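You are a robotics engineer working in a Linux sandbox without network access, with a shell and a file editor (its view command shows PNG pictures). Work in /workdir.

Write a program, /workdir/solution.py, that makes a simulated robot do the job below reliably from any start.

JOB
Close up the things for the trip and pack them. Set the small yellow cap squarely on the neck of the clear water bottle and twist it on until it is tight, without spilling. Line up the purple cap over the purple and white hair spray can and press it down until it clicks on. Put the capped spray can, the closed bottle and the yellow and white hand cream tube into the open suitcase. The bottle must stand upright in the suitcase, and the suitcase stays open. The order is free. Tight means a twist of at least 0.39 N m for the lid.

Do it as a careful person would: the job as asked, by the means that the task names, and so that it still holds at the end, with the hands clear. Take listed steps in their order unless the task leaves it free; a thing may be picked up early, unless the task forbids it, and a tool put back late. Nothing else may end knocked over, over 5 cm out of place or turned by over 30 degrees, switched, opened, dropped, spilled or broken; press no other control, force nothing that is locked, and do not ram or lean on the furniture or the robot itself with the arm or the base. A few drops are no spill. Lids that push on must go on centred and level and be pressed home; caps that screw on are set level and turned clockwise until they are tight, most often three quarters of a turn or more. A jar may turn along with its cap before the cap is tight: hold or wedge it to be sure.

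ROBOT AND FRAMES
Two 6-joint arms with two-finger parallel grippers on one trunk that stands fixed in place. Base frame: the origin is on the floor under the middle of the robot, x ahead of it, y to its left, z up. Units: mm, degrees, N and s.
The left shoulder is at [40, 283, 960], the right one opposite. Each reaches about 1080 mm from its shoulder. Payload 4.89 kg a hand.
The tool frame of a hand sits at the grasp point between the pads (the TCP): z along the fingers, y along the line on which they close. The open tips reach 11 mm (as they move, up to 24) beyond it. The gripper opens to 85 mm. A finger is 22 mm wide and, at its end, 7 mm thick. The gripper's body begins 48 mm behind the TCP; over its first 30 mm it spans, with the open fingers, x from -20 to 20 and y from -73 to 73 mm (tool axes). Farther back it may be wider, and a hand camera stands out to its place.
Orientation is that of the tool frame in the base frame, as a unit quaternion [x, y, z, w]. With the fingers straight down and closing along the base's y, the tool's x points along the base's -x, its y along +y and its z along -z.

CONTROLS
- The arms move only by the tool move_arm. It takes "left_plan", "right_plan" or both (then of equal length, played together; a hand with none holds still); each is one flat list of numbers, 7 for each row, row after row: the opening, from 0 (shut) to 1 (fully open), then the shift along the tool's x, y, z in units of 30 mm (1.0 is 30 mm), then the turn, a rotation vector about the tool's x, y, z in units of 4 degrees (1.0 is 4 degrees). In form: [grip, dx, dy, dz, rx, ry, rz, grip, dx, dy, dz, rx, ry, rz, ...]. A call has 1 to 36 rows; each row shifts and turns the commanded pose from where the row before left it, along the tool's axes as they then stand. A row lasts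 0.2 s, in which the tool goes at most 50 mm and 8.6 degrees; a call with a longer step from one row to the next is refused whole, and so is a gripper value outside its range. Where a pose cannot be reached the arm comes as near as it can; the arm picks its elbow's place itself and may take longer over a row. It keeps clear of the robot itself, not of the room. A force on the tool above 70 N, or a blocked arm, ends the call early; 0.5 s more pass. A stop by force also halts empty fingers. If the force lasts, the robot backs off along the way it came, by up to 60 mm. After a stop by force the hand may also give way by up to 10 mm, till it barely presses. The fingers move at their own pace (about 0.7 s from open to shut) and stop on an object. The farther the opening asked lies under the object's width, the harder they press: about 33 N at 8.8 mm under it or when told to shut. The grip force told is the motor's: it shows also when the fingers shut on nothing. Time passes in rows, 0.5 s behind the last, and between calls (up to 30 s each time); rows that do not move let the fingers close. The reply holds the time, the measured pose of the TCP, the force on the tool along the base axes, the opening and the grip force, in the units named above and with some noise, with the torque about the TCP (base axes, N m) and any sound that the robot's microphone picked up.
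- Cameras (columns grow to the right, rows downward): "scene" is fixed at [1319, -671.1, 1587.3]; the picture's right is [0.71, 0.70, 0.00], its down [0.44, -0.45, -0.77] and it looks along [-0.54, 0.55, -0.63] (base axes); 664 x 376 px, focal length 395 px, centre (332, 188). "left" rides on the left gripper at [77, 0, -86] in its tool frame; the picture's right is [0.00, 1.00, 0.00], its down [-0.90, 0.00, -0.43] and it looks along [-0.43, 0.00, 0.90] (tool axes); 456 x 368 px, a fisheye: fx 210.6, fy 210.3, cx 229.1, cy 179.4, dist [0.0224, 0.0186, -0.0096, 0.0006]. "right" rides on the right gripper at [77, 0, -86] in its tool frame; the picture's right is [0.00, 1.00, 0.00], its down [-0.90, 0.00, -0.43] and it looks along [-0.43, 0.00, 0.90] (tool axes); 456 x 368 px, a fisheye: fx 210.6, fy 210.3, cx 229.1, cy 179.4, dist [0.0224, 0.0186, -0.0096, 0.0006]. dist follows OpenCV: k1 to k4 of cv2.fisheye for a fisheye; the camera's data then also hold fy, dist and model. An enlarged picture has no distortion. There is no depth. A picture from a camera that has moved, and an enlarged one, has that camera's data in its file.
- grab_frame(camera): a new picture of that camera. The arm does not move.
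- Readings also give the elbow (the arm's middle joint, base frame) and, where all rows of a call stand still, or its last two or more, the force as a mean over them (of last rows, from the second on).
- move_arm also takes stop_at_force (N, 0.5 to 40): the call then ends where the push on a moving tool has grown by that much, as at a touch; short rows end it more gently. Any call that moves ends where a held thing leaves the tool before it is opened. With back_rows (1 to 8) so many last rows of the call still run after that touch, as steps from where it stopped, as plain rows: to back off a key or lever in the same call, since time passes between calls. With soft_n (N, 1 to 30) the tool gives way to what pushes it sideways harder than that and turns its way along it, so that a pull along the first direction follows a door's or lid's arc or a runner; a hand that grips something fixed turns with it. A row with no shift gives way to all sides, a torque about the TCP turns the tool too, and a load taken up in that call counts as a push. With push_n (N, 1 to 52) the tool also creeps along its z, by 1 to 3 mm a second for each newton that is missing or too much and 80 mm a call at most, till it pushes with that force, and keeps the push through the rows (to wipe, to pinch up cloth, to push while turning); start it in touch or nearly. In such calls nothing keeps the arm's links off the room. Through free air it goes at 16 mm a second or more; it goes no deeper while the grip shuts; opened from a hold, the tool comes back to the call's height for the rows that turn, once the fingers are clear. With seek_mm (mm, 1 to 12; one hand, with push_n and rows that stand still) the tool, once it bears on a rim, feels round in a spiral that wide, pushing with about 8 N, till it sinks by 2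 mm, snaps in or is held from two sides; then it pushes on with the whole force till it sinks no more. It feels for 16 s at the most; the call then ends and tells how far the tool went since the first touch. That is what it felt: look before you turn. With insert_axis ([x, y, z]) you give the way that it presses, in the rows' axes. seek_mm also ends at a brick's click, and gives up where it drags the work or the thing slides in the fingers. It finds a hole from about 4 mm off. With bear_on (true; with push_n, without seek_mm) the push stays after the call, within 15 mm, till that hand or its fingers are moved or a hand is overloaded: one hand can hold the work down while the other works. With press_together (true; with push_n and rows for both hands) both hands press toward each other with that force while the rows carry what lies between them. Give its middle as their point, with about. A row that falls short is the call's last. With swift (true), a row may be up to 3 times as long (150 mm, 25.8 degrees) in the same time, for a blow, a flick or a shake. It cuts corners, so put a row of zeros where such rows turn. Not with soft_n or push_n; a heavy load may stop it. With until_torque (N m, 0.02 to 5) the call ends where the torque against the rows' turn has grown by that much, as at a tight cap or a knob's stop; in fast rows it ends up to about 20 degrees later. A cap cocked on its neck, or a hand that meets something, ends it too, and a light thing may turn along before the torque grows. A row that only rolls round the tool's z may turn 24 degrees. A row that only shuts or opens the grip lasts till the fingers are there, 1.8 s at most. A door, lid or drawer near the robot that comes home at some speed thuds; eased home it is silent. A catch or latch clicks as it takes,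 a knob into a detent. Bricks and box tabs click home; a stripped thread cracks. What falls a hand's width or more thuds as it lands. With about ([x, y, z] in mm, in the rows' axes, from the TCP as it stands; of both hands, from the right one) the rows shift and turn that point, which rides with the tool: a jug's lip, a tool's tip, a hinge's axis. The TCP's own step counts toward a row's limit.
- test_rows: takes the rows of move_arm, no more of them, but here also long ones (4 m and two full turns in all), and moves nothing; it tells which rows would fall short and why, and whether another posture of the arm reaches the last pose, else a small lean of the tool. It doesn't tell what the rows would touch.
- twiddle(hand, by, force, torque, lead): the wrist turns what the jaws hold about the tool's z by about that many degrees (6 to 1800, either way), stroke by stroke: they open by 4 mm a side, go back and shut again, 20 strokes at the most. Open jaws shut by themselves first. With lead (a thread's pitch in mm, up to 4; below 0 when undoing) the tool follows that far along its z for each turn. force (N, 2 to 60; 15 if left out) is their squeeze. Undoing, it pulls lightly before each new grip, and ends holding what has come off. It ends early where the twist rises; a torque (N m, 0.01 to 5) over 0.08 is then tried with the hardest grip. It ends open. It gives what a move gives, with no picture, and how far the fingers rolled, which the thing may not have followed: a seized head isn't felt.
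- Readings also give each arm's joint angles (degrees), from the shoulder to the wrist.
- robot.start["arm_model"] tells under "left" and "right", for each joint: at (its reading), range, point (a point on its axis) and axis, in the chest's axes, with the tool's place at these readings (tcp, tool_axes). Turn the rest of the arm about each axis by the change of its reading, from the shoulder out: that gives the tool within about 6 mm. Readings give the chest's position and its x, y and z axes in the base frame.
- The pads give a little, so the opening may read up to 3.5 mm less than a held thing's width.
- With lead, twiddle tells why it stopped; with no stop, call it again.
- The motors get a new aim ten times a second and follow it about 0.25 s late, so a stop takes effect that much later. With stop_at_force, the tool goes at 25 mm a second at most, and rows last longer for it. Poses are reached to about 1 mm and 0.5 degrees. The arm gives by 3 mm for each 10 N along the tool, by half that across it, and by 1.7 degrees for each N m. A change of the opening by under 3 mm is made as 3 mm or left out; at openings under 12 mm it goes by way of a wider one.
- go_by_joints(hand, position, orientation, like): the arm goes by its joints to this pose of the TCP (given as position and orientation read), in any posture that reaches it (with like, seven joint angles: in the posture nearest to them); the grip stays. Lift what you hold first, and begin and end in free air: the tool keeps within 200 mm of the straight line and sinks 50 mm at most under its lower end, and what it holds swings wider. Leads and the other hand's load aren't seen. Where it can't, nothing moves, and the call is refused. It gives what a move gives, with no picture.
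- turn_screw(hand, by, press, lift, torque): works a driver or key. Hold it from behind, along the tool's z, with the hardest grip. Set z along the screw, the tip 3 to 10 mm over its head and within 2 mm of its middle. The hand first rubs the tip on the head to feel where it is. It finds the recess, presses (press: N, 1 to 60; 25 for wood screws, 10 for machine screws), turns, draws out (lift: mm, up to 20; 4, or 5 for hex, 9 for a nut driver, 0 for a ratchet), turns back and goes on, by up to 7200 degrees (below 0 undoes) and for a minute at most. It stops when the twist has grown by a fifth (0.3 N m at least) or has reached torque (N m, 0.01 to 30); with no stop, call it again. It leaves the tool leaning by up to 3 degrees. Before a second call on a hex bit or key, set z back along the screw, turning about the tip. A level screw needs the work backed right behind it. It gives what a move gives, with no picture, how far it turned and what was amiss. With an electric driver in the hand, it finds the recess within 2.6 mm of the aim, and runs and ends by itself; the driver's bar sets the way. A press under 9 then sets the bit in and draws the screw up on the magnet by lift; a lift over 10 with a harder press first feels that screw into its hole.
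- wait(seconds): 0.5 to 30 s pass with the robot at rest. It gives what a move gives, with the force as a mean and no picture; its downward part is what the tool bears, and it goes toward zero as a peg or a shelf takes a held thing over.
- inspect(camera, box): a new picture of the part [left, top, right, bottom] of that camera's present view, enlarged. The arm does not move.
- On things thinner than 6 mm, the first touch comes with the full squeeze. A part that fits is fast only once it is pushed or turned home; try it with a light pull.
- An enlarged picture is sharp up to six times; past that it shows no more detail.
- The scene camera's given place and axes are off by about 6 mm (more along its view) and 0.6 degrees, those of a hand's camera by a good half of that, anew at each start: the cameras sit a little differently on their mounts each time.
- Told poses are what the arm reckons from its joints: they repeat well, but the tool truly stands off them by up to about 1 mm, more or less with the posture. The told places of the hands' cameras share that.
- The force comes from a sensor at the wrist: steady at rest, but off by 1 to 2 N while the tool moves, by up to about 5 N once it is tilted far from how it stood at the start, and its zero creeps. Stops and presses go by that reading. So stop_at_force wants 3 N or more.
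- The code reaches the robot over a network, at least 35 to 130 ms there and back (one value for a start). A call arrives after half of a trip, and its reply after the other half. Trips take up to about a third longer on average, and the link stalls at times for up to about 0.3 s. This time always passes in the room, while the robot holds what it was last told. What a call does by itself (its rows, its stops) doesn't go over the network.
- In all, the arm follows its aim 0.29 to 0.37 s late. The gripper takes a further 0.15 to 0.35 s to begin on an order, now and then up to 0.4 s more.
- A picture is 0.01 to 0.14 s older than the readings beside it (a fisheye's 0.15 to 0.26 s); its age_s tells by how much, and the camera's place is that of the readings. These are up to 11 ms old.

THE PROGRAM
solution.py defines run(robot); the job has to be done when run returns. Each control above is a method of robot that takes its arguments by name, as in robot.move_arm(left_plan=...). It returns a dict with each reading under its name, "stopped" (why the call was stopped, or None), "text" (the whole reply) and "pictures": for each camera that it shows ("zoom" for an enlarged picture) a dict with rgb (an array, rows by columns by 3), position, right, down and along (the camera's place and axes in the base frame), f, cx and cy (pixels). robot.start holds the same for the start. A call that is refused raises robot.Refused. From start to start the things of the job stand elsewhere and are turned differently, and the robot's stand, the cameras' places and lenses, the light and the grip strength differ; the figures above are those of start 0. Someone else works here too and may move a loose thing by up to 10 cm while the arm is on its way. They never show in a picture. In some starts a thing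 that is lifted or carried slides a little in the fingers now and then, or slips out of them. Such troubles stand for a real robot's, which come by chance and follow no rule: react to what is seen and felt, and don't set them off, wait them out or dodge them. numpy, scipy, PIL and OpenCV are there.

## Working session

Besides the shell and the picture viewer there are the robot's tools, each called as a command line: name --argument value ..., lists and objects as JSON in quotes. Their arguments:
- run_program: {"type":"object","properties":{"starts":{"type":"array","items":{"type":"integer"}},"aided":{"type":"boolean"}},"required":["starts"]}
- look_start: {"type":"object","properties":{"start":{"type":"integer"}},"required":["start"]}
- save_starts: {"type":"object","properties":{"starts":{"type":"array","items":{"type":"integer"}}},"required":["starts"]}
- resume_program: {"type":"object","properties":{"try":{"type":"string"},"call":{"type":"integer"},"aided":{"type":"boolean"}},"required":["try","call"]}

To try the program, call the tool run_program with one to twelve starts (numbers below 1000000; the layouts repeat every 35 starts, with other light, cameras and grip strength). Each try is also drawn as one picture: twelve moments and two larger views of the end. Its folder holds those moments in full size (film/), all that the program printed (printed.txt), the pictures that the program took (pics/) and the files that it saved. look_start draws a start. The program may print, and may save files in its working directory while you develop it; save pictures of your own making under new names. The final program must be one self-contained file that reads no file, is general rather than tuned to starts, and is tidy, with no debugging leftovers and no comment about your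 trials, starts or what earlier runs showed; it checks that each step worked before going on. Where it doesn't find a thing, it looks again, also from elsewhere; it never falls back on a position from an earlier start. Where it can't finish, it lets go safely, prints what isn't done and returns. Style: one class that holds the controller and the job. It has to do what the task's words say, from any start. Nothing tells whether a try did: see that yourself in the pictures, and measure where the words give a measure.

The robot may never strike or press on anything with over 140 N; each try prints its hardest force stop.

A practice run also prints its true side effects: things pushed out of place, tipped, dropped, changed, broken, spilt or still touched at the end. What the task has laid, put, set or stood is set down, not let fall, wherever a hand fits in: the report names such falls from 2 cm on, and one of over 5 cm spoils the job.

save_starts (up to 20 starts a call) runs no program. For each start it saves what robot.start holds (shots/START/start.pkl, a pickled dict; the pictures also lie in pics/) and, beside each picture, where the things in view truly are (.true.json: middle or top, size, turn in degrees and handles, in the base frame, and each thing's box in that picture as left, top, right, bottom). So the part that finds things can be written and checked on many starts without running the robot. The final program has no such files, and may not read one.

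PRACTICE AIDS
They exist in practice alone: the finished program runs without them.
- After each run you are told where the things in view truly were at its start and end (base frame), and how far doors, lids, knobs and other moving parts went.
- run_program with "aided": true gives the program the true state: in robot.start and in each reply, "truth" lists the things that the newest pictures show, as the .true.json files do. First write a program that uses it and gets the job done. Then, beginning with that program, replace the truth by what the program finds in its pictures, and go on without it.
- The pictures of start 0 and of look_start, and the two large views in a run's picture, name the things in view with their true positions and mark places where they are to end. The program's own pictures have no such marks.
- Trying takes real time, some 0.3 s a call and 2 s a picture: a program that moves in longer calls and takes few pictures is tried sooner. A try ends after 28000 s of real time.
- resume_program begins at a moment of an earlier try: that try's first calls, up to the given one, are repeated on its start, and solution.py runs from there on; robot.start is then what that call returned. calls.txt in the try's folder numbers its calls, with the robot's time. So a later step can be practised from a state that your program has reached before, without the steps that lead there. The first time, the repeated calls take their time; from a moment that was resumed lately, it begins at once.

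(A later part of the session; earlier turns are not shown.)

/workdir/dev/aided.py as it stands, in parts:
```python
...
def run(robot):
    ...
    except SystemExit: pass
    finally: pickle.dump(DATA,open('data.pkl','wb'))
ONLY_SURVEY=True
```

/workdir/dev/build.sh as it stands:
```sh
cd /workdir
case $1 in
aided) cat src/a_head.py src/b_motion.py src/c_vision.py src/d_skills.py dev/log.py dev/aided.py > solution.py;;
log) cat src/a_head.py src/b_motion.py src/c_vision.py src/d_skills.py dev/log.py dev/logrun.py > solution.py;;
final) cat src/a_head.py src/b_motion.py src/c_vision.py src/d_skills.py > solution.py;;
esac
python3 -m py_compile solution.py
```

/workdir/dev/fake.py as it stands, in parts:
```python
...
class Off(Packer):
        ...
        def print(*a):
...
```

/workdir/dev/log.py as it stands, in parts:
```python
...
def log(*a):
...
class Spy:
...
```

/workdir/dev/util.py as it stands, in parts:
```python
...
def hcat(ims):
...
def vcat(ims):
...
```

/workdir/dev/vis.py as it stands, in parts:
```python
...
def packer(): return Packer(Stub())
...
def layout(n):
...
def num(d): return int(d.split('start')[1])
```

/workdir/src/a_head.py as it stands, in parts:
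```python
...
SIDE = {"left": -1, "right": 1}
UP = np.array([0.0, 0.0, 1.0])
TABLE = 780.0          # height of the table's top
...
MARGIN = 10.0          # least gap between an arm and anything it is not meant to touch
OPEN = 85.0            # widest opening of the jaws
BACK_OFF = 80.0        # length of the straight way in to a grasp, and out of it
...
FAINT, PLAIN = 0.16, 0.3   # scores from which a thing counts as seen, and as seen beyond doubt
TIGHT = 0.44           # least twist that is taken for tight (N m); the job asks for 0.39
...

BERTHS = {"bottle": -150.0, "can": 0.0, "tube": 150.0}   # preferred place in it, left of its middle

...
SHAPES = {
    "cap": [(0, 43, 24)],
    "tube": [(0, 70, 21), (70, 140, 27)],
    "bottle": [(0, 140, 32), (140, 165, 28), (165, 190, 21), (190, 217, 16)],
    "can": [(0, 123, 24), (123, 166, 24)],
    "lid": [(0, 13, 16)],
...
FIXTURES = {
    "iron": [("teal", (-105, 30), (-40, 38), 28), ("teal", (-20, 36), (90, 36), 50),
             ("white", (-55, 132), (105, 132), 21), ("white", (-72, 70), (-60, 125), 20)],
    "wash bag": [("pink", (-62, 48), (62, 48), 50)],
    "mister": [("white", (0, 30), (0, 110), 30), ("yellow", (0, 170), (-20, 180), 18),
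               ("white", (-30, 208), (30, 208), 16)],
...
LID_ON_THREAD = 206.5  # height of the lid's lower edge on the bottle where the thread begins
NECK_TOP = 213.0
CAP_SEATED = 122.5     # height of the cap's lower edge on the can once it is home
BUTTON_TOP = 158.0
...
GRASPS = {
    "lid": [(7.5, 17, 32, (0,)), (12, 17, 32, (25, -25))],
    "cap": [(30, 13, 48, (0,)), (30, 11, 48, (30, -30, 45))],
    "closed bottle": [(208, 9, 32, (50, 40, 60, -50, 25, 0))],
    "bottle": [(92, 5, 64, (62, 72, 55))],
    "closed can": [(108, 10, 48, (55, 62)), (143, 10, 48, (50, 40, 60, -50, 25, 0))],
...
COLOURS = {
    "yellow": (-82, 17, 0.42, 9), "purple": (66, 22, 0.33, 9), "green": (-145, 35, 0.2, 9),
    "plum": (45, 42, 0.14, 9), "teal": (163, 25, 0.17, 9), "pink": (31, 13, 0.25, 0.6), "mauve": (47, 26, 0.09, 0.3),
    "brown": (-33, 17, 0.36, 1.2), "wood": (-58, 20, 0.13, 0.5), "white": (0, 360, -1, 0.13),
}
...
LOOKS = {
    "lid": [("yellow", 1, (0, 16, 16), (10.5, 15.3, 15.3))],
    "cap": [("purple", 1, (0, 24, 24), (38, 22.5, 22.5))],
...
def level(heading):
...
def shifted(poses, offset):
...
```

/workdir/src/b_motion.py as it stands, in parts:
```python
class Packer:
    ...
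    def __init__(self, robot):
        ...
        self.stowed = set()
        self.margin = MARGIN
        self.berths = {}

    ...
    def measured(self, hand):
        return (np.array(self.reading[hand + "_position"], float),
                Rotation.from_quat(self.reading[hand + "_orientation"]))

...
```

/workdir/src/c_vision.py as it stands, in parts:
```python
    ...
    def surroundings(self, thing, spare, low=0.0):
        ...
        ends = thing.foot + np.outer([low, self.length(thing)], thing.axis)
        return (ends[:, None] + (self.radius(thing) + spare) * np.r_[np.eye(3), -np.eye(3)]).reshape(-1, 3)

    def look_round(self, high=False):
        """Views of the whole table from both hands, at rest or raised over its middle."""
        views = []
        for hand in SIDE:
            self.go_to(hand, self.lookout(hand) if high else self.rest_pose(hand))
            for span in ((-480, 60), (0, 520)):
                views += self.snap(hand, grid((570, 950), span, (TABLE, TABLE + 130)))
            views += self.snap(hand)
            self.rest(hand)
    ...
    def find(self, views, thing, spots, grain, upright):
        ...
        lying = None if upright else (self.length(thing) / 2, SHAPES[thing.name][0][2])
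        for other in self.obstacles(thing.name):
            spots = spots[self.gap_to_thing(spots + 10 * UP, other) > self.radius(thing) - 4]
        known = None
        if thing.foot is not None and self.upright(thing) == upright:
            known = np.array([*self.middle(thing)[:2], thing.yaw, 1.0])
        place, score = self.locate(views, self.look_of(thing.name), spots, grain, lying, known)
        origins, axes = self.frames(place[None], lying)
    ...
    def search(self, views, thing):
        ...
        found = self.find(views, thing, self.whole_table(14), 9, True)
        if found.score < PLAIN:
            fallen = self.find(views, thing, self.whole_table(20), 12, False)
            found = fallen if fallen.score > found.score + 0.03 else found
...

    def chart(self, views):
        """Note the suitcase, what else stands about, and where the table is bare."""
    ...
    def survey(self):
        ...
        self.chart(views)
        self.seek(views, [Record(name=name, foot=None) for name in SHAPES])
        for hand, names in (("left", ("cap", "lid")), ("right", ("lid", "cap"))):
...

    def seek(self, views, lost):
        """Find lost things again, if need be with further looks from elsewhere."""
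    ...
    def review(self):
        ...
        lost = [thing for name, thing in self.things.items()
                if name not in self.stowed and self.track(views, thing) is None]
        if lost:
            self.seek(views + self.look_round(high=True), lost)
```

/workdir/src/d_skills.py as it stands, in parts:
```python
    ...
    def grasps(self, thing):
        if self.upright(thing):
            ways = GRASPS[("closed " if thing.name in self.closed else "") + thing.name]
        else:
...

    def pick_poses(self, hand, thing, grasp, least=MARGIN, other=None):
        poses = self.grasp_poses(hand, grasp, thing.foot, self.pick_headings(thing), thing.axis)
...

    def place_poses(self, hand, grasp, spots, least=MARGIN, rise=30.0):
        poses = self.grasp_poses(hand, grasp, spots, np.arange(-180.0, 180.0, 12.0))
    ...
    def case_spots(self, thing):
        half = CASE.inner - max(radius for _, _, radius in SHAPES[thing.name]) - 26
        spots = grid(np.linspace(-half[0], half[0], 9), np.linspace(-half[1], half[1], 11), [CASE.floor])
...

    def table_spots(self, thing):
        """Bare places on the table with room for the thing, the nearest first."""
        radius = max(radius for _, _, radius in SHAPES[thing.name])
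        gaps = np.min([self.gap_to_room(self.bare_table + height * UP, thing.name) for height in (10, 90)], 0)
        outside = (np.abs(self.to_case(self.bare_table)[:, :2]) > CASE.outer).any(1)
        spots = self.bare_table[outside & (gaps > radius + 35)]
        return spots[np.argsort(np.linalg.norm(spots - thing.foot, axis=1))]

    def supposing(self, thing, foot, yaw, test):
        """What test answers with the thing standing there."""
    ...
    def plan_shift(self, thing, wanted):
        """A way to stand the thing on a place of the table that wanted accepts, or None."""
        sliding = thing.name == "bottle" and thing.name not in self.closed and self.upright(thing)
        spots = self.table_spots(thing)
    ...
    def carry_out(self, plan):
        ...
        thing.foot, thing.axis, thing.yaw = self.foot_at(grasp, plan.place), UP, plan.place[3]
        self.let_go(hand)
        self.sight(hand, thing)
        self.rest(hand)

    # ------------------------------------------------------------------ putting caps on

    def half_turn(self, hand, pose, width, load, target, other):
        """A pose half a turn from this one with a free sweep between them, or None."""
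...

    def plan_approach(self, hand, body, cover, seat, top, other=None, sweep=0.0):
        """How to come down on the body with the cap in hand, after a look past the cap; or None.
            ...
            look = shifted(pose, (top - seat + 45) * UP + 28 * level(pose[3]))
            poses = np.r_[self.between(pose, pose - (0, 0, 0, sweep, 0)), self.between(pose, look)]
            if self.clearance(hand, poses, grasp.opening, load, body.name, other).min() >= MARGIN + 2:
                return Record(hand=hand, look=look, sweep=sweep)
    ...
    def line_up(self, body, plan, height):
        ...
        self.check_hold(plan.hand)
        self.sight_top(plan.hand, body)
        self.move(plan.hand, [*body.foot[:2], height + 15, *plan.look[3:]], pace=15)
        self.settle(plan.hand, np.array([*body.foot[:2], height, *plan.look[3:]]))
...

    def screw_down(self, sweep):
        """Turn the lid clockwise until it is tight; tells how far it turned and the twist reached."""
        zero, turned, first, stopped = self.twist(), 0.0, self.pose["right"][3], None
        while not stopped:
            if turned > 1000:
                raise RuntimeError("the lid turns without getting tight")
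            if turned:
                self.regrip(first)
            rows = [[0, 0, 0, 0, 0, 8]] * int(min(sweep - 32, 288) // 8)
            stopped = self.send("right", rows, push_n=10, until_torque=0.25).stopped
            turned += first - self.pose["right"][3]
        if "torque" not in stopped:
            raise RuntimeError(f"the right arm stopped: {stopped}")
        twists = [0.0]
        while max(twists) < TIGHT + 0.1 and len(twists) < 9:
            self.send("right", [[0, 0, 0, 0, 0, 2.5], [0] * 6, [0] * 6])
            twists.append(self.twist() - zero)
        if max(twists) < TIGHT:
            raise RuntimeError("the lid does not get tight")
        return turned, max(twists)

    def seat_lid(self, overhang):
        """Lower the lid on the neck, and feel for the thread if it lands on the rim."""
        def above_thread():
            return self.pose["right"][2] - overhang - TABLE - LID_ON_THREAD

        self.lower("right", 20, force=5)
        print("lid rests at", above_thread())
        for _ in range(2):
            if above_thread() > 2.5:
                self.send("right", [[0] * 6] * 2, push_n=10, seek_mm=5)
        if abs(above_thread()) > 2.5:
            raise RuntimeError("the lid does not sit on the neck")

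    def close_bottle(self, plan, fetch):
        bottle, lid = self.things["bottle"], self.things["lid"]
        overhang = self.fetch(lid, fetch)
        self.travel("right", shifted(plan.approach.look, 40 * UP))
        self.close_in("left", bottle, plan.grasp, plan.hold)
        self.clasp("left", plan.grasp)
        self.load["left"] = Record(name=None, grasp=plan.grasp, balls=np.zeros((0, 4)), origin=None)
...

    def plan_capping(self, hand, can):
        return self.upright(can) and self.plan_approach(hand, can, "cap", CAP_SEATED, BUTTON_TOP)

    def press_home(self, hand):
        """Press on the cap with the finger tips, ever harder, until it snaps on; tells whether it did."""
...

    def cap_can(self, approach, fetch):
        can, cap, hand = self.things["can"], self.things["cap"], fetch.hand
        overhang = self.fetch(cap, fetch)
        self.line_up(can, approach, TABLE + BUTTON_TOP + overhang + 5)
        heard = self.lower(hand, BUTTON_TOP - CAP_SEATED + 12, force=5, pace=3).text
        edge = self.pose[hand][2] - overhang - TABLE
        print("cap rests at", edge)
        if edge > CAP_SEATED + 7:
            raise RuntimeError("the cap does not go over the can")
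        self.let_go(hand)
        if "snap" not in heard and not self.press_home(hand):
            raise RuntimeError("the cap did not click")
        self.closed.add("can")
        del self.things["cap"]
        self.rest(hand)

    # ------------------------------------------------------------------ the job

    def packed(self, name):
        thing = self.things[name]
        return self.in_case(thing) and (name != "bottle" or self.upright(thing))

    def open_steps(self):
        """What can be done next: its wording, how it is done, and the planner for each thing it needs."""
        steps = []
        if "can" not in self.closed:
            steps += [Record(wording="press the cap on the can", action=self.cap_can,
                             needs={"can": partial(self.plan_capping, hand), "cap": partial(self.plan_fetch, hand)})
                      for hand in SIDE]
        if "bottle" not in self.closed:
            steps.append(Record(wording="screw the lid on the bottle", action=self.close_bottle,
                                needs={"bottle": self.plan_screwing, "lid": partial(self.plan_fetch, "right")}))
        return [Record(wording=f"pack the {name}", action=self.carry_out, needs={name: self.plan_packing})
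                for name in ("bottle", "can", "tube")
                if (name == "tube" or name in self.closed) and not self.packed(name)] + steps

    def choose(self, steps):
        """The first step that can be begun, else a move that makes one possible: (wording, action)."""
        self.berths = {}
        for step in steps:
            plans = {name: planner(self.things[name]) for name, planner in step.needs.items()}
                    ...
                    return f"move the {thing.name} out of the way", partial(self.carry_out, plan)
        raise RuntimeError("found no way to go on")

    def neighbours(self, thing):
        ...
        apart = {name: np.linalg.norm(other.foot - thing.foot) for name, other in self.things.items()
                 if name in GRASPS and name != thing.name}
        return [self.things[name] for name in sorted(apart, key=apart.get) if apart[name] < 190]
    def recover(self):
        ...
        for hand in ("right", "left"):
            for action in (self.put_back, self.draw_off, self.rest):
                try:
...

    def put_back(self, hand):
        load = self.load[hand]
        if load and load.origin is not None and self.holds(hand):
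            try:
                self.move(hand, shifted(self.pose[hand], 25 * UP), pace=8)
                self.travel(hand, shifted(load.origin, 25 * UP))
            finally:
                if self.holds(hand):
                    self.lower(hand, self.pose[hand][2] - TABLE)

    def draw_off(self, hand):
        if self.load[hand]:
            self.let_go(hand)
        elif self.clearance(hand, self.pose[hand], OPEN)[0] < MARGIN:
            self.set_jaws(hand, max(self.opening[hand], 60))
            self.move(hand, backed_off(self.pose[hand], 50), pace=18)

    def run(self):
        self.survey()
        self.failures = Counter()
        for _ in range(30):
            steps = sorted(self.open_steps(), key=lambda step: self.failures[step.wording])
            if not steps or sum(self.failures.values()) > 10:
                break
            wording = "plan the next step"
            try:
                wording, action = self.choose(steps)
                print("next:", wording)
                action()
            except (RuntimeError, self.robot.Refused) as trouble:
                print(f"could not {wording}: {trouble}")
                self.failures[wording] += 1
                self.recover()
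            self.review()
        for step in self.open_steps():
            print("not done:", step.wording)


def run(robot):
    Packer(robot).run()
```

```bash
cd /workdir && python3 - <<'EOF'
s=open('src/d_skills.py').read()
def rep(a,b,new):
    global s
    i=s.index('    def '+a+'(self');j=s.index('    def '+b+'(self') if not b.startswith('#') and not b.startswith('\n') else s.index(b if b.startswith('\n') else '    '+b,i)
    s=s[:i]+new+s[j:]
rep('upright','grasps','')
s=s.replace('("closed " if thing.name in self.closed else "") + thing.name','self.look_of(thing.name)')
s=s.replace('max(radius for _, _, radius in SHAPES[thing.name])','self.radius(thing)')
s=s.replace("def pick_poses(self, hand, thing, grasp, least=MARGIN, other=None)","def pick_poses(self, hand, thing, grasp, least, other=None)")
s=s.replace("def place_poses(self, hand, grasp, spots, least=MARGIN, rise=30.0)","def place_poses(self, hand, grasp, spots, least, rise=30.0)")
rep('table_spots','supposing','''    def table_spots(self, thing):
        """Bare places on the table with room for the thing, the nearest first."""
        gaps = np.min([self.gap_to_room(self.bare_table + height * UP, thing.name) for height in (10, 90)], 0)
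        spots = self.bare_table[gaps > self.radius(thing) + 35]
        return spots[np.argsort(np.linalg.norm(spots - thing.foot, axis=1))]

''')
s=s.replace('thing.name not in self.closed and self.upright(thing)','thing.name not in self.covered and self.upright(thing)')
s=s.replace('''        self.let_go(hand)
        self.sight(hand, thing)
        self.rest(hand)
''','''        self.let_go(hand)
        self.sight(hand, thing)
        if self.over_case(thing.foot) and thing.name != "bottle":
            self.stowed.add(thing.name)
''')
rep('half_turn','plan_approach','''    def plan_opposite_looks(self, hand, cover):
        """Two poses over a cap, half a turn apart with a free sweep between them, or None."""
        for rise, first in product((BACK_OFF, 130, 180, 240), (90, 60, 120, 30, 150, 0)):
            pose = self.grasp_poses(hand, self.grasps(cover)[0], cover.foot + rise * UP,
                                    self.facing(hand, cover.foot) + first)[0]
            poses = self.between(pose, pose - (0, 0, 0, 180, 0))
            if self.clearance(hand, poses, self.gape(hand)).min() >= self.margin + 10:
                return poses[[0, -1]]
        return None

    def plan_fetch(self, hand, cover):
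        """How to take a cap from straight above, or None."""
        if not self.upright(cover):
            return None
        grasp = self.grasps(cover)[0]
        poses = self.pick_poses(hand, cover, grasp, self.margin + 2)
        return Record(hand=hand, grasp=grasp, pose=poses[0]) if len(poses) else None

    def fetch(self, cover, plan):
        """Take a cap centred in the jaws; tells how far its lower edge lies under the TCP."""
        hand, grasp = plan.hand, plan.grasp
        self.close_in(hand, cover, grasp, plan.pose)
        self.settle(hand, self.pose[hand])
        self.clasp(hand, grasp)
        overhang = self.measured(hand)[0][2] - cover.foot[2]
        self.move(hand, shifted(self.pose[hand], 45 * UP), pace=12)
        self.check_hold(hand)
        return overhang

''')
s=s.replace('''            poses = np.r_[self.between(pose, pose - (0, 0, 0, sweep, 0)), self.between(pose, look)]
''','''            last = pose - (0, 0, 0, sweep, 0)
            poses = np.r_[self.between(look, pose), self.between(pose, last), backed_off(np.array([pose, last]))]
''')
s=s.replace("        self.sight_top(plan.hand, body)\n","        body.foot = self.sight_top(plan.hand, body)\n")
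rep('screw_down','plan_capping','''    def screw_down(self, sweep):
        """Turn the lid clockwise, stroke by stroke, until it is tight; tells the twist reached."""
        zero, turned, first = self.twist(), 0.0, self.pose["right"][3]
        for _ in range(7):
            rows = [[0, 0, 0, 0, 0, 8]] * int(min(sweep - 32, 288) // 8)
            stopped = self.send("right", rows, push_n=10, until_torque=0.25).stopped
            if stopped and "torque" not in stopped:
                raise RuntimeError(f"the right arm stopped: {stopped}")
            stroke = first - self.pose["right"][3]
            if stopped and turned + stroke < 120:   # the lid is cocked: turn it back to let it settle
                self.move("right", [*self.pose["right"][:3], first + 15, 0])
                continue
            turned += stroke
            twists = [0.0]
            while stopped and max(twists) < TIGHT + 0.1 and len(twists) < 9:
                self.send("right", [[0, 0, 0, 0, 0, 2.5], [0] * 6, [0] * 6])
                twists.append(self.twist() - zero)
            if max(twists) >= TIGHT:
                return max(twists)
            self.regrip(first)
        raise RuntimeError("the lid does not get tight")

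    def seat_lid(self, overhang):
        """Lower the lid on the neck, and feel for the thread if it lands on the rim."""
        def above_thread():
            return self.pose["right"][2] - overhang - TABLE - LID_ON_THREAD

        self.lower("right", 20, force=5)
        for _ in range(2):
            if above_thread() > 2.5:
                self.send("right", [[0] * 6] * 2, push_n=10, seek_mm=5)
        if abs(above_thread()) > 2.5:
            raise RuntimeError("the lid does not sit on the neck")

    def leave_on(self, hand, body):
        """Note that the cap in this hand now belongs to the body."""
        del self.things[self.load[hand].name]
        self.load[hand].origin = None
        self.covered.add(body.name)

    def close_bottle(self, plan, fetch):
        bottle = self.things["bottle"]
        overhang = self.fetch(self.things["lid"], fetch)
        self.travel("right", shifted(plan.approach.look, 40 * UP))
        self.close_in("left", bottle, plan.grasp, plan.hold)
        self.clasp("left", plan.grasp)
        self.load["left"] = Record(name=None, grasp=plan.grasp, balls=np.zeros((0, 4)), origin=None)
        self.line_up(bottle, plan.approach, TABLE + NECK_TOP + overhang + 6)
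        self.seat_lid(overhang)
        self.leave_on("right", bottle)
        print(f"the lid is tight with a twist of {self.screw_down(plan.approach.sweep):.2f} N m")
        self.closed.add("bottle")
        self.let_go("right")
        self.rest("right")
        self.let_go("left")

''')
rep('press_home','# ------------------------------------------------------------------ the job','''    def cap_can(self, approach, fetch):
        can, hand = self.things["can"], fetch.hand
        overhang = self.fetch(self.things["cap"], fetch)
        self.line_up(can, approach, TABLE + BUTTON_TOP + overhang + 5)
        heard = self.lower(hand, BUTTON_TOP - CAP_SEATED + 12, force=5, pace=3).text
        if self.pose[hand][2] - overhang - TABLE > CAP_SEATED + 7:
            raise RuntimeError("the cap does not go over the can")
        self.leave_on(hand, can)
        self.let_go(hand)
        if "snap" in heard:
            self.closed.add("can")
        else:
            self.press_home(approach)

    def press_home(self, approach):
        """Press on the cap with the finger tips, ever harder, until it clicks on."""
        can, hand = self.things["can"], approach.hand
        self.travel(hand, approach.look)
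        self.sight(hand, can)
        self.set_jaws(hand, 14)
        over = np.array([*can.foot[:2], TABLE + self.length(can) + tip_reach(14) + 10, *approach.look[3:]])
        self.move(hand, [shifted(over, 25 * UP), over], pace=16)
        heard = self.lower(hand, 16).text
        for force in (20, 32, 48):
            if "snap" not in heard:
                heard += self.send(hand, [[0] * 6] * 6, push_n=force).text
        if "snap" in heard:
            self.closed.add("can")
        self.move(hand, shifted(self.pose[hand], 50 * UP), pace=18)
        if "can" not in self.closed:
            raise RuntimeError("the cap did not click")

''')
rep('packed','choose','''    def packed(self, name):
        thing = self.things.get(name)
        return thing and self.over_case(self.middle(thing)) and (name != "bottle" or self.upright(thing))

    def open_steps(self):
        """What can be done next: its wording, how it is done, and the planner for each thing it needs."""
        steps = [Record(wording=f"pack the {name}", action=self.carry_out, needs={name: self.plan_packing})
                 for name in ("bottle", "can", "tube")
                 if (name == "tube" or name in self.closed) and not self.packed(name)]
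        for hand in SIDE:
            needs = {"can": partial(self.plan_capping, hand)}
            if "can" not in self.covered:
                steps.append(Record(wording="put the cap on the can", action=self.cap_can,
                                    needs={**needs, "cap": partial(self.plan_fetch, hand)}))
            elif "can" not in self.closed:
                steps.append(Record(wording="press the cap home", action=self.press_home, needs=needs))
        if "bottle" not in self.covered:
            steps.append(Record(wording="screw the lid on the bottle", action=self.close_bottle,
                                needs={"bottle": self.plan_screwing, "lid": partial(self.plan_fetch, "right")}))
        return [step for step in steps if all(name in self.things for name in step.needs)]

''')
s=s.replace('''        raise RuntimeError("found no way to go on")
''','''        self.margin = max(self.margin - 3, 4)
        raise RuntimeError("found no way to go on")
''')
s=s.replace('''                 if name in GRASPS and name != thing.name}''','''                 if name != thing.name and not self.packed(name)}''')
rep('put_back','\n\ndef run(robot)','''    def put_back(self, hand):
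        load = self.load[hand]
        if load and load.origin is not None and self.holds(hand):
            try:
                self.move(hand, shifted(self.pose[hand], 25 * UP), pace=8)
                self.travel(hand, shifted(load.origin, 25 * UP))
            finally:
                if self.holds(hand):
                    self.lower(hand, self.pose[hand][2] - TABLE)

    def draw_off(self, hand):
        load = self.load[hand]
        if load and load.origin is not None and not self.holds(hand):
            self.things[load.name].foot = np.array([*self.pose[hand][:2], TABLE])
        if load:
            self.let_go(hand)
        elif self.clearance(hand, self.pose[hand], OPEN)[0] < MARGIN:
            self.set_jaws(hand, max(self.opening[hand], 60))
            self.move(hand, backed_off(self.pose[hand], 50), pace=18)

    def run(self):
        failures = Counter()
        for _ in range(32):
            wording = "look over the table"
            try:
                (self.review if self.things else self.survey)()
                steps = [step for step in self.open_steps() if failures[step.wording] < 5]
                if not steps:
                    break
                wording = "plan the next step"
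                wording, action = self.choose(sorted(steps, key=lambda step: failures[step.wording]))
                print("next:", wording)
                action()
            except (RuntimeError, self.robot.Refused) as trouble:
                print(f"could not {wording}: {trouble}")
                self.recover()
                failures[wording] += 1
                if max(failures["look over the table"], failures["plan the next step"]) > 3:
                    break
        self.recover()
        undone = [f"close the {name}" for name in ("bottle", "can") if name not in self.closed]
        undone += [f"pack the {name}" for name in ("bottle", "can", "tube") if not self.packed(name)]
        print("not done: " + ", ".join(undone) if undone else "the job is done")
''')
i=s.index('    def pick_poses')
s=s[:i]+s[i:].replace('MARGIN','self.margin')
open('src/d_skills.py','w').write(s)

s=open('src/c_vision.py').read()
s=s.replace('''                if name not in self.stowed and self.track(views, thing) is None]
        if lost:
''','''                if name not in self.stowed and self.track(views, thing) is None]
        lost += self.missing()
        if lost:
''')
s=s.replace("self.seek(views, [Record(name=name, foot=None) for name in SHAPES])","self.seek(views, self.missing())")
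s=s.replace('''    def seek(self''','''    def missing(self):
        used = [COVERS[name] for name in self.covered]
        return [Record(name=name, foot=None) for name in SHAPES if name not in self.things and name not in used]

    def seek(self''')
s=s.replace('''        views = []
        for hand in SIDE:
            self.go_to(hand, self.lookout(hand) if high else self.rest_pose(hand))
''','''        views = []
        for hand in sorted(SIDE, key=lambda hand: self.pose[hand][2]):
            self.rest(hand)
        for hand in SIDE:
            self.go_to(hand, self.lookout(hand) if high else self.rest_pose(hand))
''')
open('src/c_vision.py','w').write(s)
s=open('src/a_head.py').read()
s=s.replace('''BERTHS = {''','''COVERS = {"bottle": "lid", "can": "cap"}   # the small yellow cap is called the lid throughout
BERTHS = {''')
open('src/a_head.py','w').write(s)
EOF
cat > dev/logrun.py <<'EOF'
DATA=[]
class Logged(Packer):
    def snap(s,h,points=None):
        V=super().snap(h,points)
        for v in V:
            q=dict(v.lens);q['rgb']=cv2.imencode('.png',v.lens['rgb'])[1]
            DATA.append(dict(n=s.robot.n,hand=h,pic=q,position=v.position.copy(),truth=copy.deepcopy(s.robot.truth),tool=(s.reading[h+'_position'],s.reading[h+'_orientation']),covered=set(s.covered),case=s.case,things=copy.deepcopy(s.things)))
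        return V
    def err(s,n,xy):
        t=s.robot.truth.get(n)
        return '' if not t else f"err={np.round(np.subtract(xy[:2],t['centre'][:2]),1)} tilt={t['tilt']}"+(f" yaw={t['yaw']}" if n=='tube' else '')
    def find(s,views,thing,spots,grain,upright):
        f=super().find(views,thing,spots,grain,upright)
        log(f"  find {f.name} v{len(views)} {'' if upright else 'LYING '}s={f.score:.2f} at {np.round(s.middle(f))} yaw {f.yaw:.0f} moved {-1 if thing.foot is None else np.linalg.norm(f.foot-thing.foot):.1f}",s.err(f.name,s.middle(f)))
        return f
    def locate(s,views,look,*a,**k):
        p,sc=super().locate(views,look,*a,**k)
        if look in FIXTURES or look.startswith('top') or k: log(f"  locate {look} s={sc:.2f} {np.round(p,2)}",s.err(look.split()[-1],p))
        return p,sc
    def chart(s,views):
        super().chart(views);log('  case',np.round(s.case.centre,1),round(s.case.yaw,1),'bare',len(s.bare_table),'shift',[np.round(s.cameras[h].shift,1) for h in SIDE])
    def choose(s,steps):
        t=time.time();r=super().choose(steps);log(f'  planned in {time.time()-t:.1f}s');return r
    def carry_out(s,p):
        log('  plan',p.hand,p.grasp.height,p.grasp.tilt,np.round(p.pick),np.round(p.place));super().carry_out(p)
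def run(robot):
    try: Logged(Spy(robot)).run()
    finally: pickle.dump(DATA,open('data.pkl','wb'))
EOF
bash dev/build.sh log && cat > dev/t_survey.py <<'EOF'
from vis import *
for d in sorted(glob.glob('runs/01[56]_start*'))[int(sys.argv[1])::2]:
    P=packer();L=layout(num(d));t=time.time()
    V=[P.as_view(e['pic']) for e in load(d,('survey',)) if np.median(e['pic']['rgb'].min(-1))<=235]
    P.chart(V);t1=time.time();o=[]
    for th in P.missing():
        P.search(V,th);P.things[th.name]=th;o.append('%s %.2f %s'%(th.name,th.score,(P.middle(th)[:2]-L[th.name][:2]).round().astype(int)))
    b=P.bare_table
    print(num(d),len(V),'%.0f+%.0fs'%(t1-t,time.time()-t1),(P.case.centre[:2]-L['case'][:2]).round(),'rods',len(P.rods),'bare',len(b),'front',b[:,0].min()-(L['lid'][0]-95),' '.join(o),flush=True)
EOF
python3 dev/t_survey.py 0 > view/o0.txt 2>&1 & python3 dev/t_survey.py 1 > view/o1.txt 2>&1; wait; cat view/o0.txt view/o1.txt
```

```text
14 12 8+19s [-3.  2.] rods 8 bare 187 front -19.0 cap 0.57 [-2  3] tube 0.40 [-5 -1] bottle 0.27 [-1  4] can 0.29 [-3  2] lid 0.55 [-1  2]
16 12 8+11s [ 6. -1.] rods 8 bare 199 front -1.0 cap 0.52 [5 0] tube 0.44 [2 0] bottle 0.29 [4 2] can 0.35 [3 3] lid 0.55 [6 0]
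18 12 8+18s [-1. -3.] rods 8 bare 208 front -115.0 cap 0.54 [ 0 -3] tube 0.36 [-1 -4] bottle 0.27 [-2 -2] can 0.25 [ 2 -2] lid 0.55 [-1 -2]
20 12 8+11s [-1.  4.] rods 8 bare 207 front -65.0 cap 0.54 [-1  6] tube 0.41 [-4  5] bottle 0.27 [0 4] can 0.30 [0 6] lid 0.48 [-2  4]
22 12 8+11s [-1. -0.] rods 8 bare 205 front -65.0 cap 0.60 [2 0] tube 0.42 [1 2] bottle 0.29 [2 0] can 0.31 [2 0] lid 0.32 [-1 -3]
24 12 9+15s [ 6. -4.] rods 8 bare 240 front -115.0 cap 0.60 [ 4 -4] tube 0.35 [ 6 -1] bottle 0.31 [ 2 -3] can 0.29 [ 5 -3] lid 0.56 [ 2 -4]
39 12 9+17s [-2. -3.] rods 8 bare 365 front -115.0 cap 0.43 [ 2 -6] tube 0.42 [ 4 -9] bottle 0.27 [ 0 -9] can 0.21 [ -67 -685] lid 0.31 [ 4 -3]
15 12 8+15s [11. -1.] rods 8 bare 237 front -65.0 cap 0.57 [9 0] tube 0.38 [ 7 -1] bottle 0.32 [9 1] can 0.23 [9 1] lid 0.49 [6 0]
17 6 4+3s [  9. -11.] rods 8 bare 177 front 13.0 cap 0.65 [  6 -10] tube 0.41 [ 1 -5] bottle 0.39 [ 2 -7] can 0.31 [ 4 -8] lid 0.54 [  4 -15]
19 12 8+18s [ 6. -5.] rods 8 bare 282 front -115.0 cap 0.34 [-2  1] tube 0.44 [-4  0] bottle 0.27 [-1  3] can 0.28 [ 16 134] lid 0.35 [0 2]
21 12 8+22s [-3. -6.] rods 8 bare 206 front -65.0 cap 0.56 [-3 -6] tube 0.28 [ 2 -1] bottle 0.27 [-3 -3] can 0.24 [ 1 -3] lid 0.39 [-3 -5]
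23 12 9+11s [3. 1.] rods 8 bare 191 front 31.0 cap 0.47 [-2  3] tube 0.37 [-4  0] bottle 0.30 [2 0] can 0.32 [-3  3] lid 0.31 [-5 -2]
25 12 9+11s [ 2. -5.] rods 8 bare 227 front -5.0 cap 0.52 [ 1 -5] tube 0.39 [ 0 -5] bottle 0.28 [-2 -2] can 0.31 [ 1 -6] lid 0.54 [ 1 -5]
4 12 9+18s [0. 1.] rods 4 bare 275 front 13.0 cap 0.43 [3 0] tube 0.40 [5 0] bottle 0.26 [3 2] can 0.24 [ -34 -688] lid 0.31 [5 1]
```

```bash
cd /workdir && cat > dev/t_bare.py <<'EOF'
from vis import *
ims=[]
for k in map(int,sys.argv[1:]):
    d=glob.glob(f'runs/01[56]_start{k}')[0];P=packer();L=layout(k)
    V=[P.as_view(e['pic']) for e in load(d,('survey',)) if np.median(e['pic']['rgb'].min(-1))<=235]
    P.chart(V)
    for v in V[6],V[9]:
        im=cv2.resize(v.lens['rgb'][...,::-1].copy(),None,fx=2,fy=2)
        for u in P.project(v,P.bare_table)*2:cv2.circle(im,tuple(int(a) for a in u),2,(255,0,0),-1)
        for a,b,r in P.rods:
            u=(P.project(v,np.array([a,b]))*2).astype(int);cv2.line(im,tuple(u[0].tolist()),tuple(u[1].tolist()),(0,255,0),2)
        ims.append(im[::-1,::-1][150:])
cv2.imwrite('view/a.png',vcat([hcat(ims[i:i+2]) for i in range(0,len(ims),2)]))
EOF
python3 dev/t_bare.py 19 24 4
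```

```text
(no output)
```

View /workdir/view/a.png

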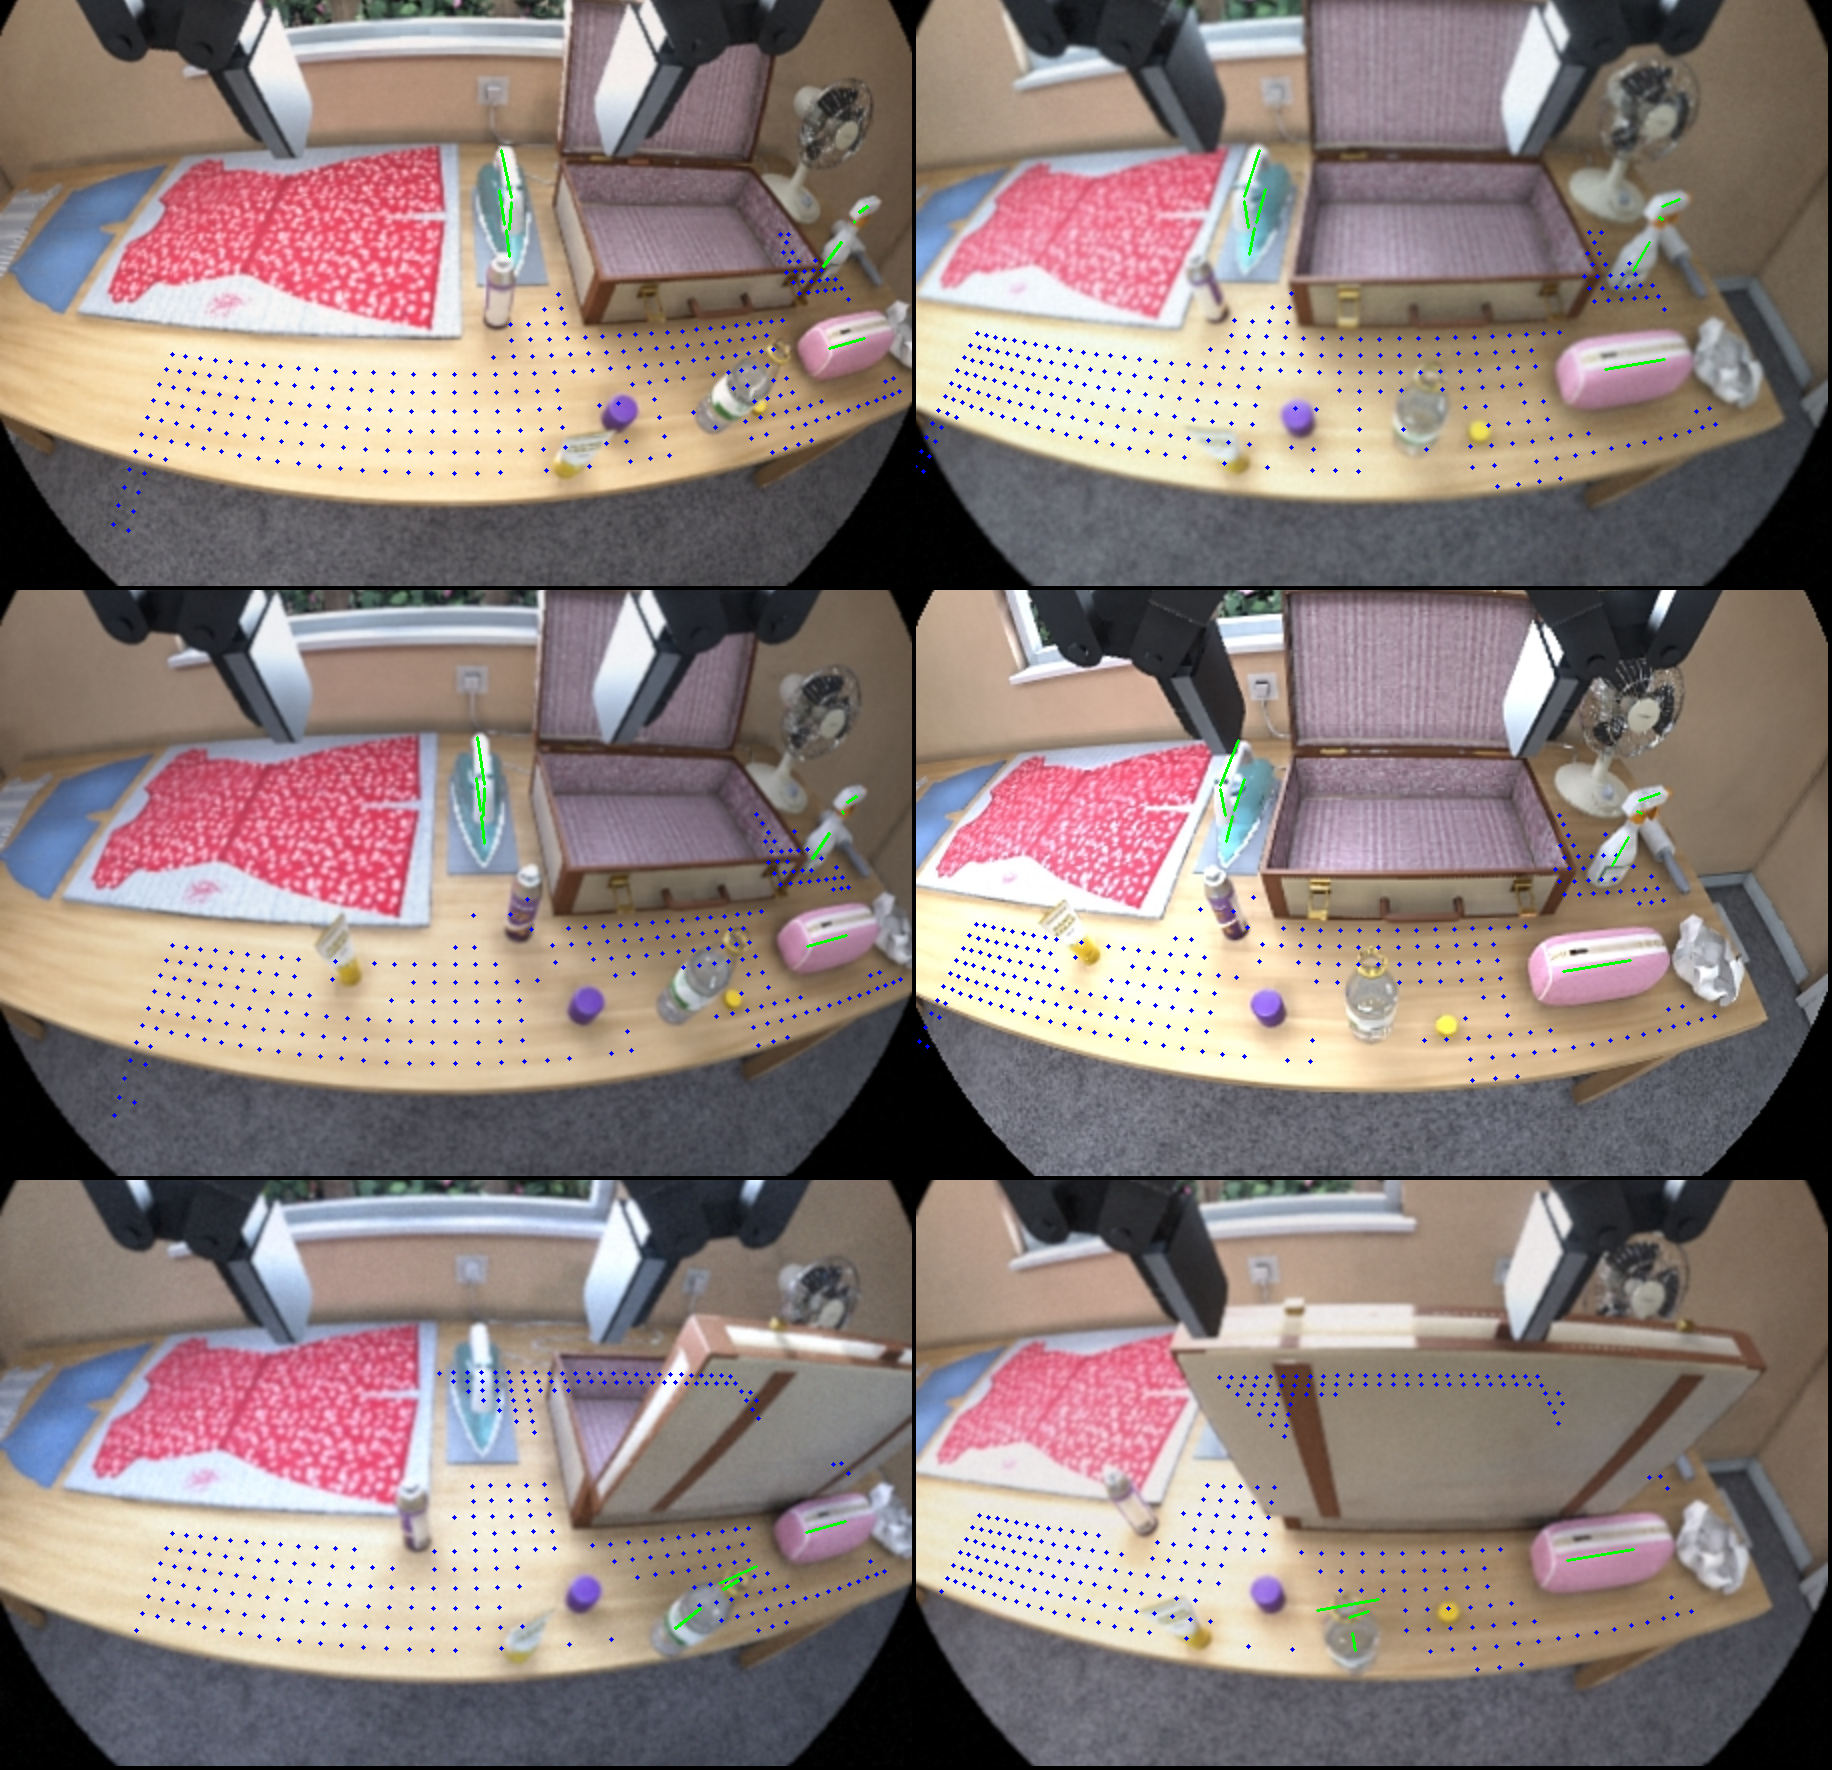

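```bash
cd /workdir && python3 - <<'EOF'
s=open('src/c_vision.py').read()
a=s.index('    def chart(self');b=s.index('    def missing(self')
s=s[:a]+'''    def find_case(self, views):
        if self.case:
            place = np.array([*self.case.centre[:2], self.case.yaw])
        else:
            wide = [view for view in views if "model" in view.lens]
            places = grid(np.arange(750.0, 1300, 25), np.arange(-550.0, 551, 25), np.arange(-180.0, 180, 10))
            seeds = self.peaks(partial(self.match_case, wide, 18), places, 30)
            place, _ = self.climb(partial(self.match_case, wide, 10), seeds, (14, 14, 4), 6)
        place, score = self.climb(partial(self.match_case, views, 5), place[None], (6, 6, 1.5), 7)
        if score < FAINT:
            raise RuntimeError("cannot see the suitcase")
        self.case = Record(centre=np.array([*place[:2], TABLE]), yaw=place[2])

    def note_surroundings(self, views):
        """Note what else stands about, and where the table is bare."""
        spots = self.whole_table(28)
        spots = spots[~self.over_case(spots, 30)]
        self.rods = []
        for name, rods in FIXTURES.items():
            place, score = self.locate(views, name, spots[self.gap_to_room(spots + 30 * UP) > 30], 14)
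            origins, axes = self.frames(place[None])
            if score >= FAINT:
                self.rods += [(*(origins[0] + np.insert(ends, 1, 0, 1) @ axes[0]), radius) for _, *ends, radius in rods]
        spots = spots[(spots[:, 0] < 980) & (np.abs(spots[:, 1]) < 560)]
        rings = spots[:, None] + np.r_[[[0, 0, 0]], 55 * level(np.arange(0, 360, 45))]
        wood = np.percentile([self.sample(view, "wood", rings, 14) for view in views], 80, axis=0)
        self.bare_table = spots[wood.min(1) > 0.5]

    def survey(self):
        """Find everything, the most telling things first, then calibrate both cameras."""
        views = self.look_round() + self.look_round(high=True)
        self.find_case(views)
        self.seek(views, [thing for thing in self.missing() if thing.name in ("cap", "tube", "bottle")])
        self.note_surroundings(views)
        self.seek(views, self.missing())
        for hand, names in (("left", ("cap", "lid")), ("right", ("lid", "cap"))):
            any(self.calibrate(hand, self.things[name]) for name in names if name in self.things)
            self.rest(hand)
        for view in views:
            view.position += view.rotation.apply(self.cameras[view.hand].shift)
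        self.find_case(views)
        for thing in self.things.values():
            self.track(views, thing)

'''+s[b:]
s=s.replace('''        for other in self.obstacles(thing.name):
            spots = spots[self.gap_to_thing(spots + 10 * UP, other) > self.radius(thing) - 4]
''','''        spots = spots[self.gap_to_room(spots + 12 * UP, thing.name) > self.radius(thing) - 12]
''')
s=s.replace("if found.score < PLAIN:\n            fallen","if found.score < PLAIN and thing.foot is not None or found.score < FAINT:\n            fallen")
open('src/c_vision.py','w').write(s)
s=open('dev/logrun.py').read()
s=s.replace("def chart(s,views):\n        super().chart(views)","def find_case(s,views):\n        super().find_case(views)")
open('dev/logrun.py','w').write(s)
EOF
cat > dev/t_var.py <<'EOF'
from vis import *
S=[]
for d in sorted(glob.glob('runs/01[56]_start*')):
    P=packer();L=layout(num(d));P.case=Record(centre=np.array([*L['case'][:2],780.]),yaw=L['case'][2])
    P.things={n:Record(name=n,foot=np.array([*L[n][:2],780.]),axis=UP,yaw=L[n][2]) for n in('cap','tube','bottle')}
    for name,rods in FIXTURES.items():
        o,a=P.frames(np.array([[*L[name],1.]]));P.rods+=[(*(o[0]+np.insert(e,1,0,1)@a[0]),r) for _,*e,r in rods]
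    S.append((P,L,load(d,('survey',))))
def test(n,look):
    R=[]
    for P,L,D in S:
        V=[P.as_view(e['pic']) for e in D if np.median(e['pic']['rgb'].min(-1))<=235]
        G=P.whole_table(14);G=G[P.gap_to_room(G+12*UP,n)>12];G=G[np.linalg.norm(G[:,:2]-L[n][:2],axis=1)>60]
        p,f=P.locate(V,look,G,9);q,t=P.locate(V,look,P.around(np.array([*L[n][:2],0]),14,14),9)
        R.append((t,f,np.linalg.norm(q[:2]-L[n][:2])))
    R=np.array(R);print('  true',(R[:,0]*100).astype(int),'\n  false',(R[:,1]*100).astype(int),'err',R[:,2].astype(int),flush=True)
if __name__=='__main__':
  COLOURS['plum2']=(42,40,0.2,1.0);COLOURS['pale']=(0,360,-1,0.17);COLOURS['plum3']=(55,33,0.17,1.2);COLOURS['violet']=(62,24,0.24,1.3)
  body=((3,23.4,23.4),(116,23.4,23.4));band=((100,23.4,23.4),(117,23.4,23.4));top=((124,20,20),(143,15,15),(158,10,10));btn=((141,12,12),(158,10.2,10.2))
  V_=[LOOKS['can'],
     [("plum3 white",2,*body),("plum3",1,*body),("plum3",2,*band),("white",1,*btn)],
     [("plum3 pale",2,*body),("violet",2,*body),("violet",2,*band),("white",1,*btn)],
     [("plum3 pale",3,(3,23.4,23.4),(116,23.4,23.4),(143,16,16),(158,10,10)),("violet",2,*body),("violet",2,*band)]]
  for i,v in list(enumerate(V_))[int(sys.argv[1])::2]:
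    LOOKS['x']=v;print(i);test('can','x')
EOF
python3 dev/t_var.py 0 > view/o0.txt 2>&1 & python3 dev/t_var.py 1 > view/o1.txt 2>&1; wait; cat view/o0.txt view/o1.txt
```

```text
0
  true [28 23 35 30 24 20 30 23 30 31 28 31 22 21] 
  false [14 16 15 23 17 15 16 16 15 17 19 14 14 14] err [3 9 4 8 3 4 6 3 2 4 5 5 9 6]
2
  true [26 22 31 26 20 19 26 21 28 28 25 26 23 22] 
  false [14 14 13 18 15 14 13 13 15 14 14 13 12 11] err [3 9 4 7 3 5 6 5 2 4 5 6 9 6]
1
  true [27 23 34 28 22 20 28 22 29 30 27 29 25 23] 
  false [14 12 15 22 16 13 15 15 15 15 16 14 12 13] err [3 9 4 7 3 4 6 5 2 4 5 5 9 6]
3
  true [27 23 34 28 21 19 28 22 30 29 25 27 24 22] 
  false [15 15 14 19 14 14 14 14 16 15 15 14 12 11] err [3 9 4 7 4 4 6 5 2 4 6 6 9 6]
```

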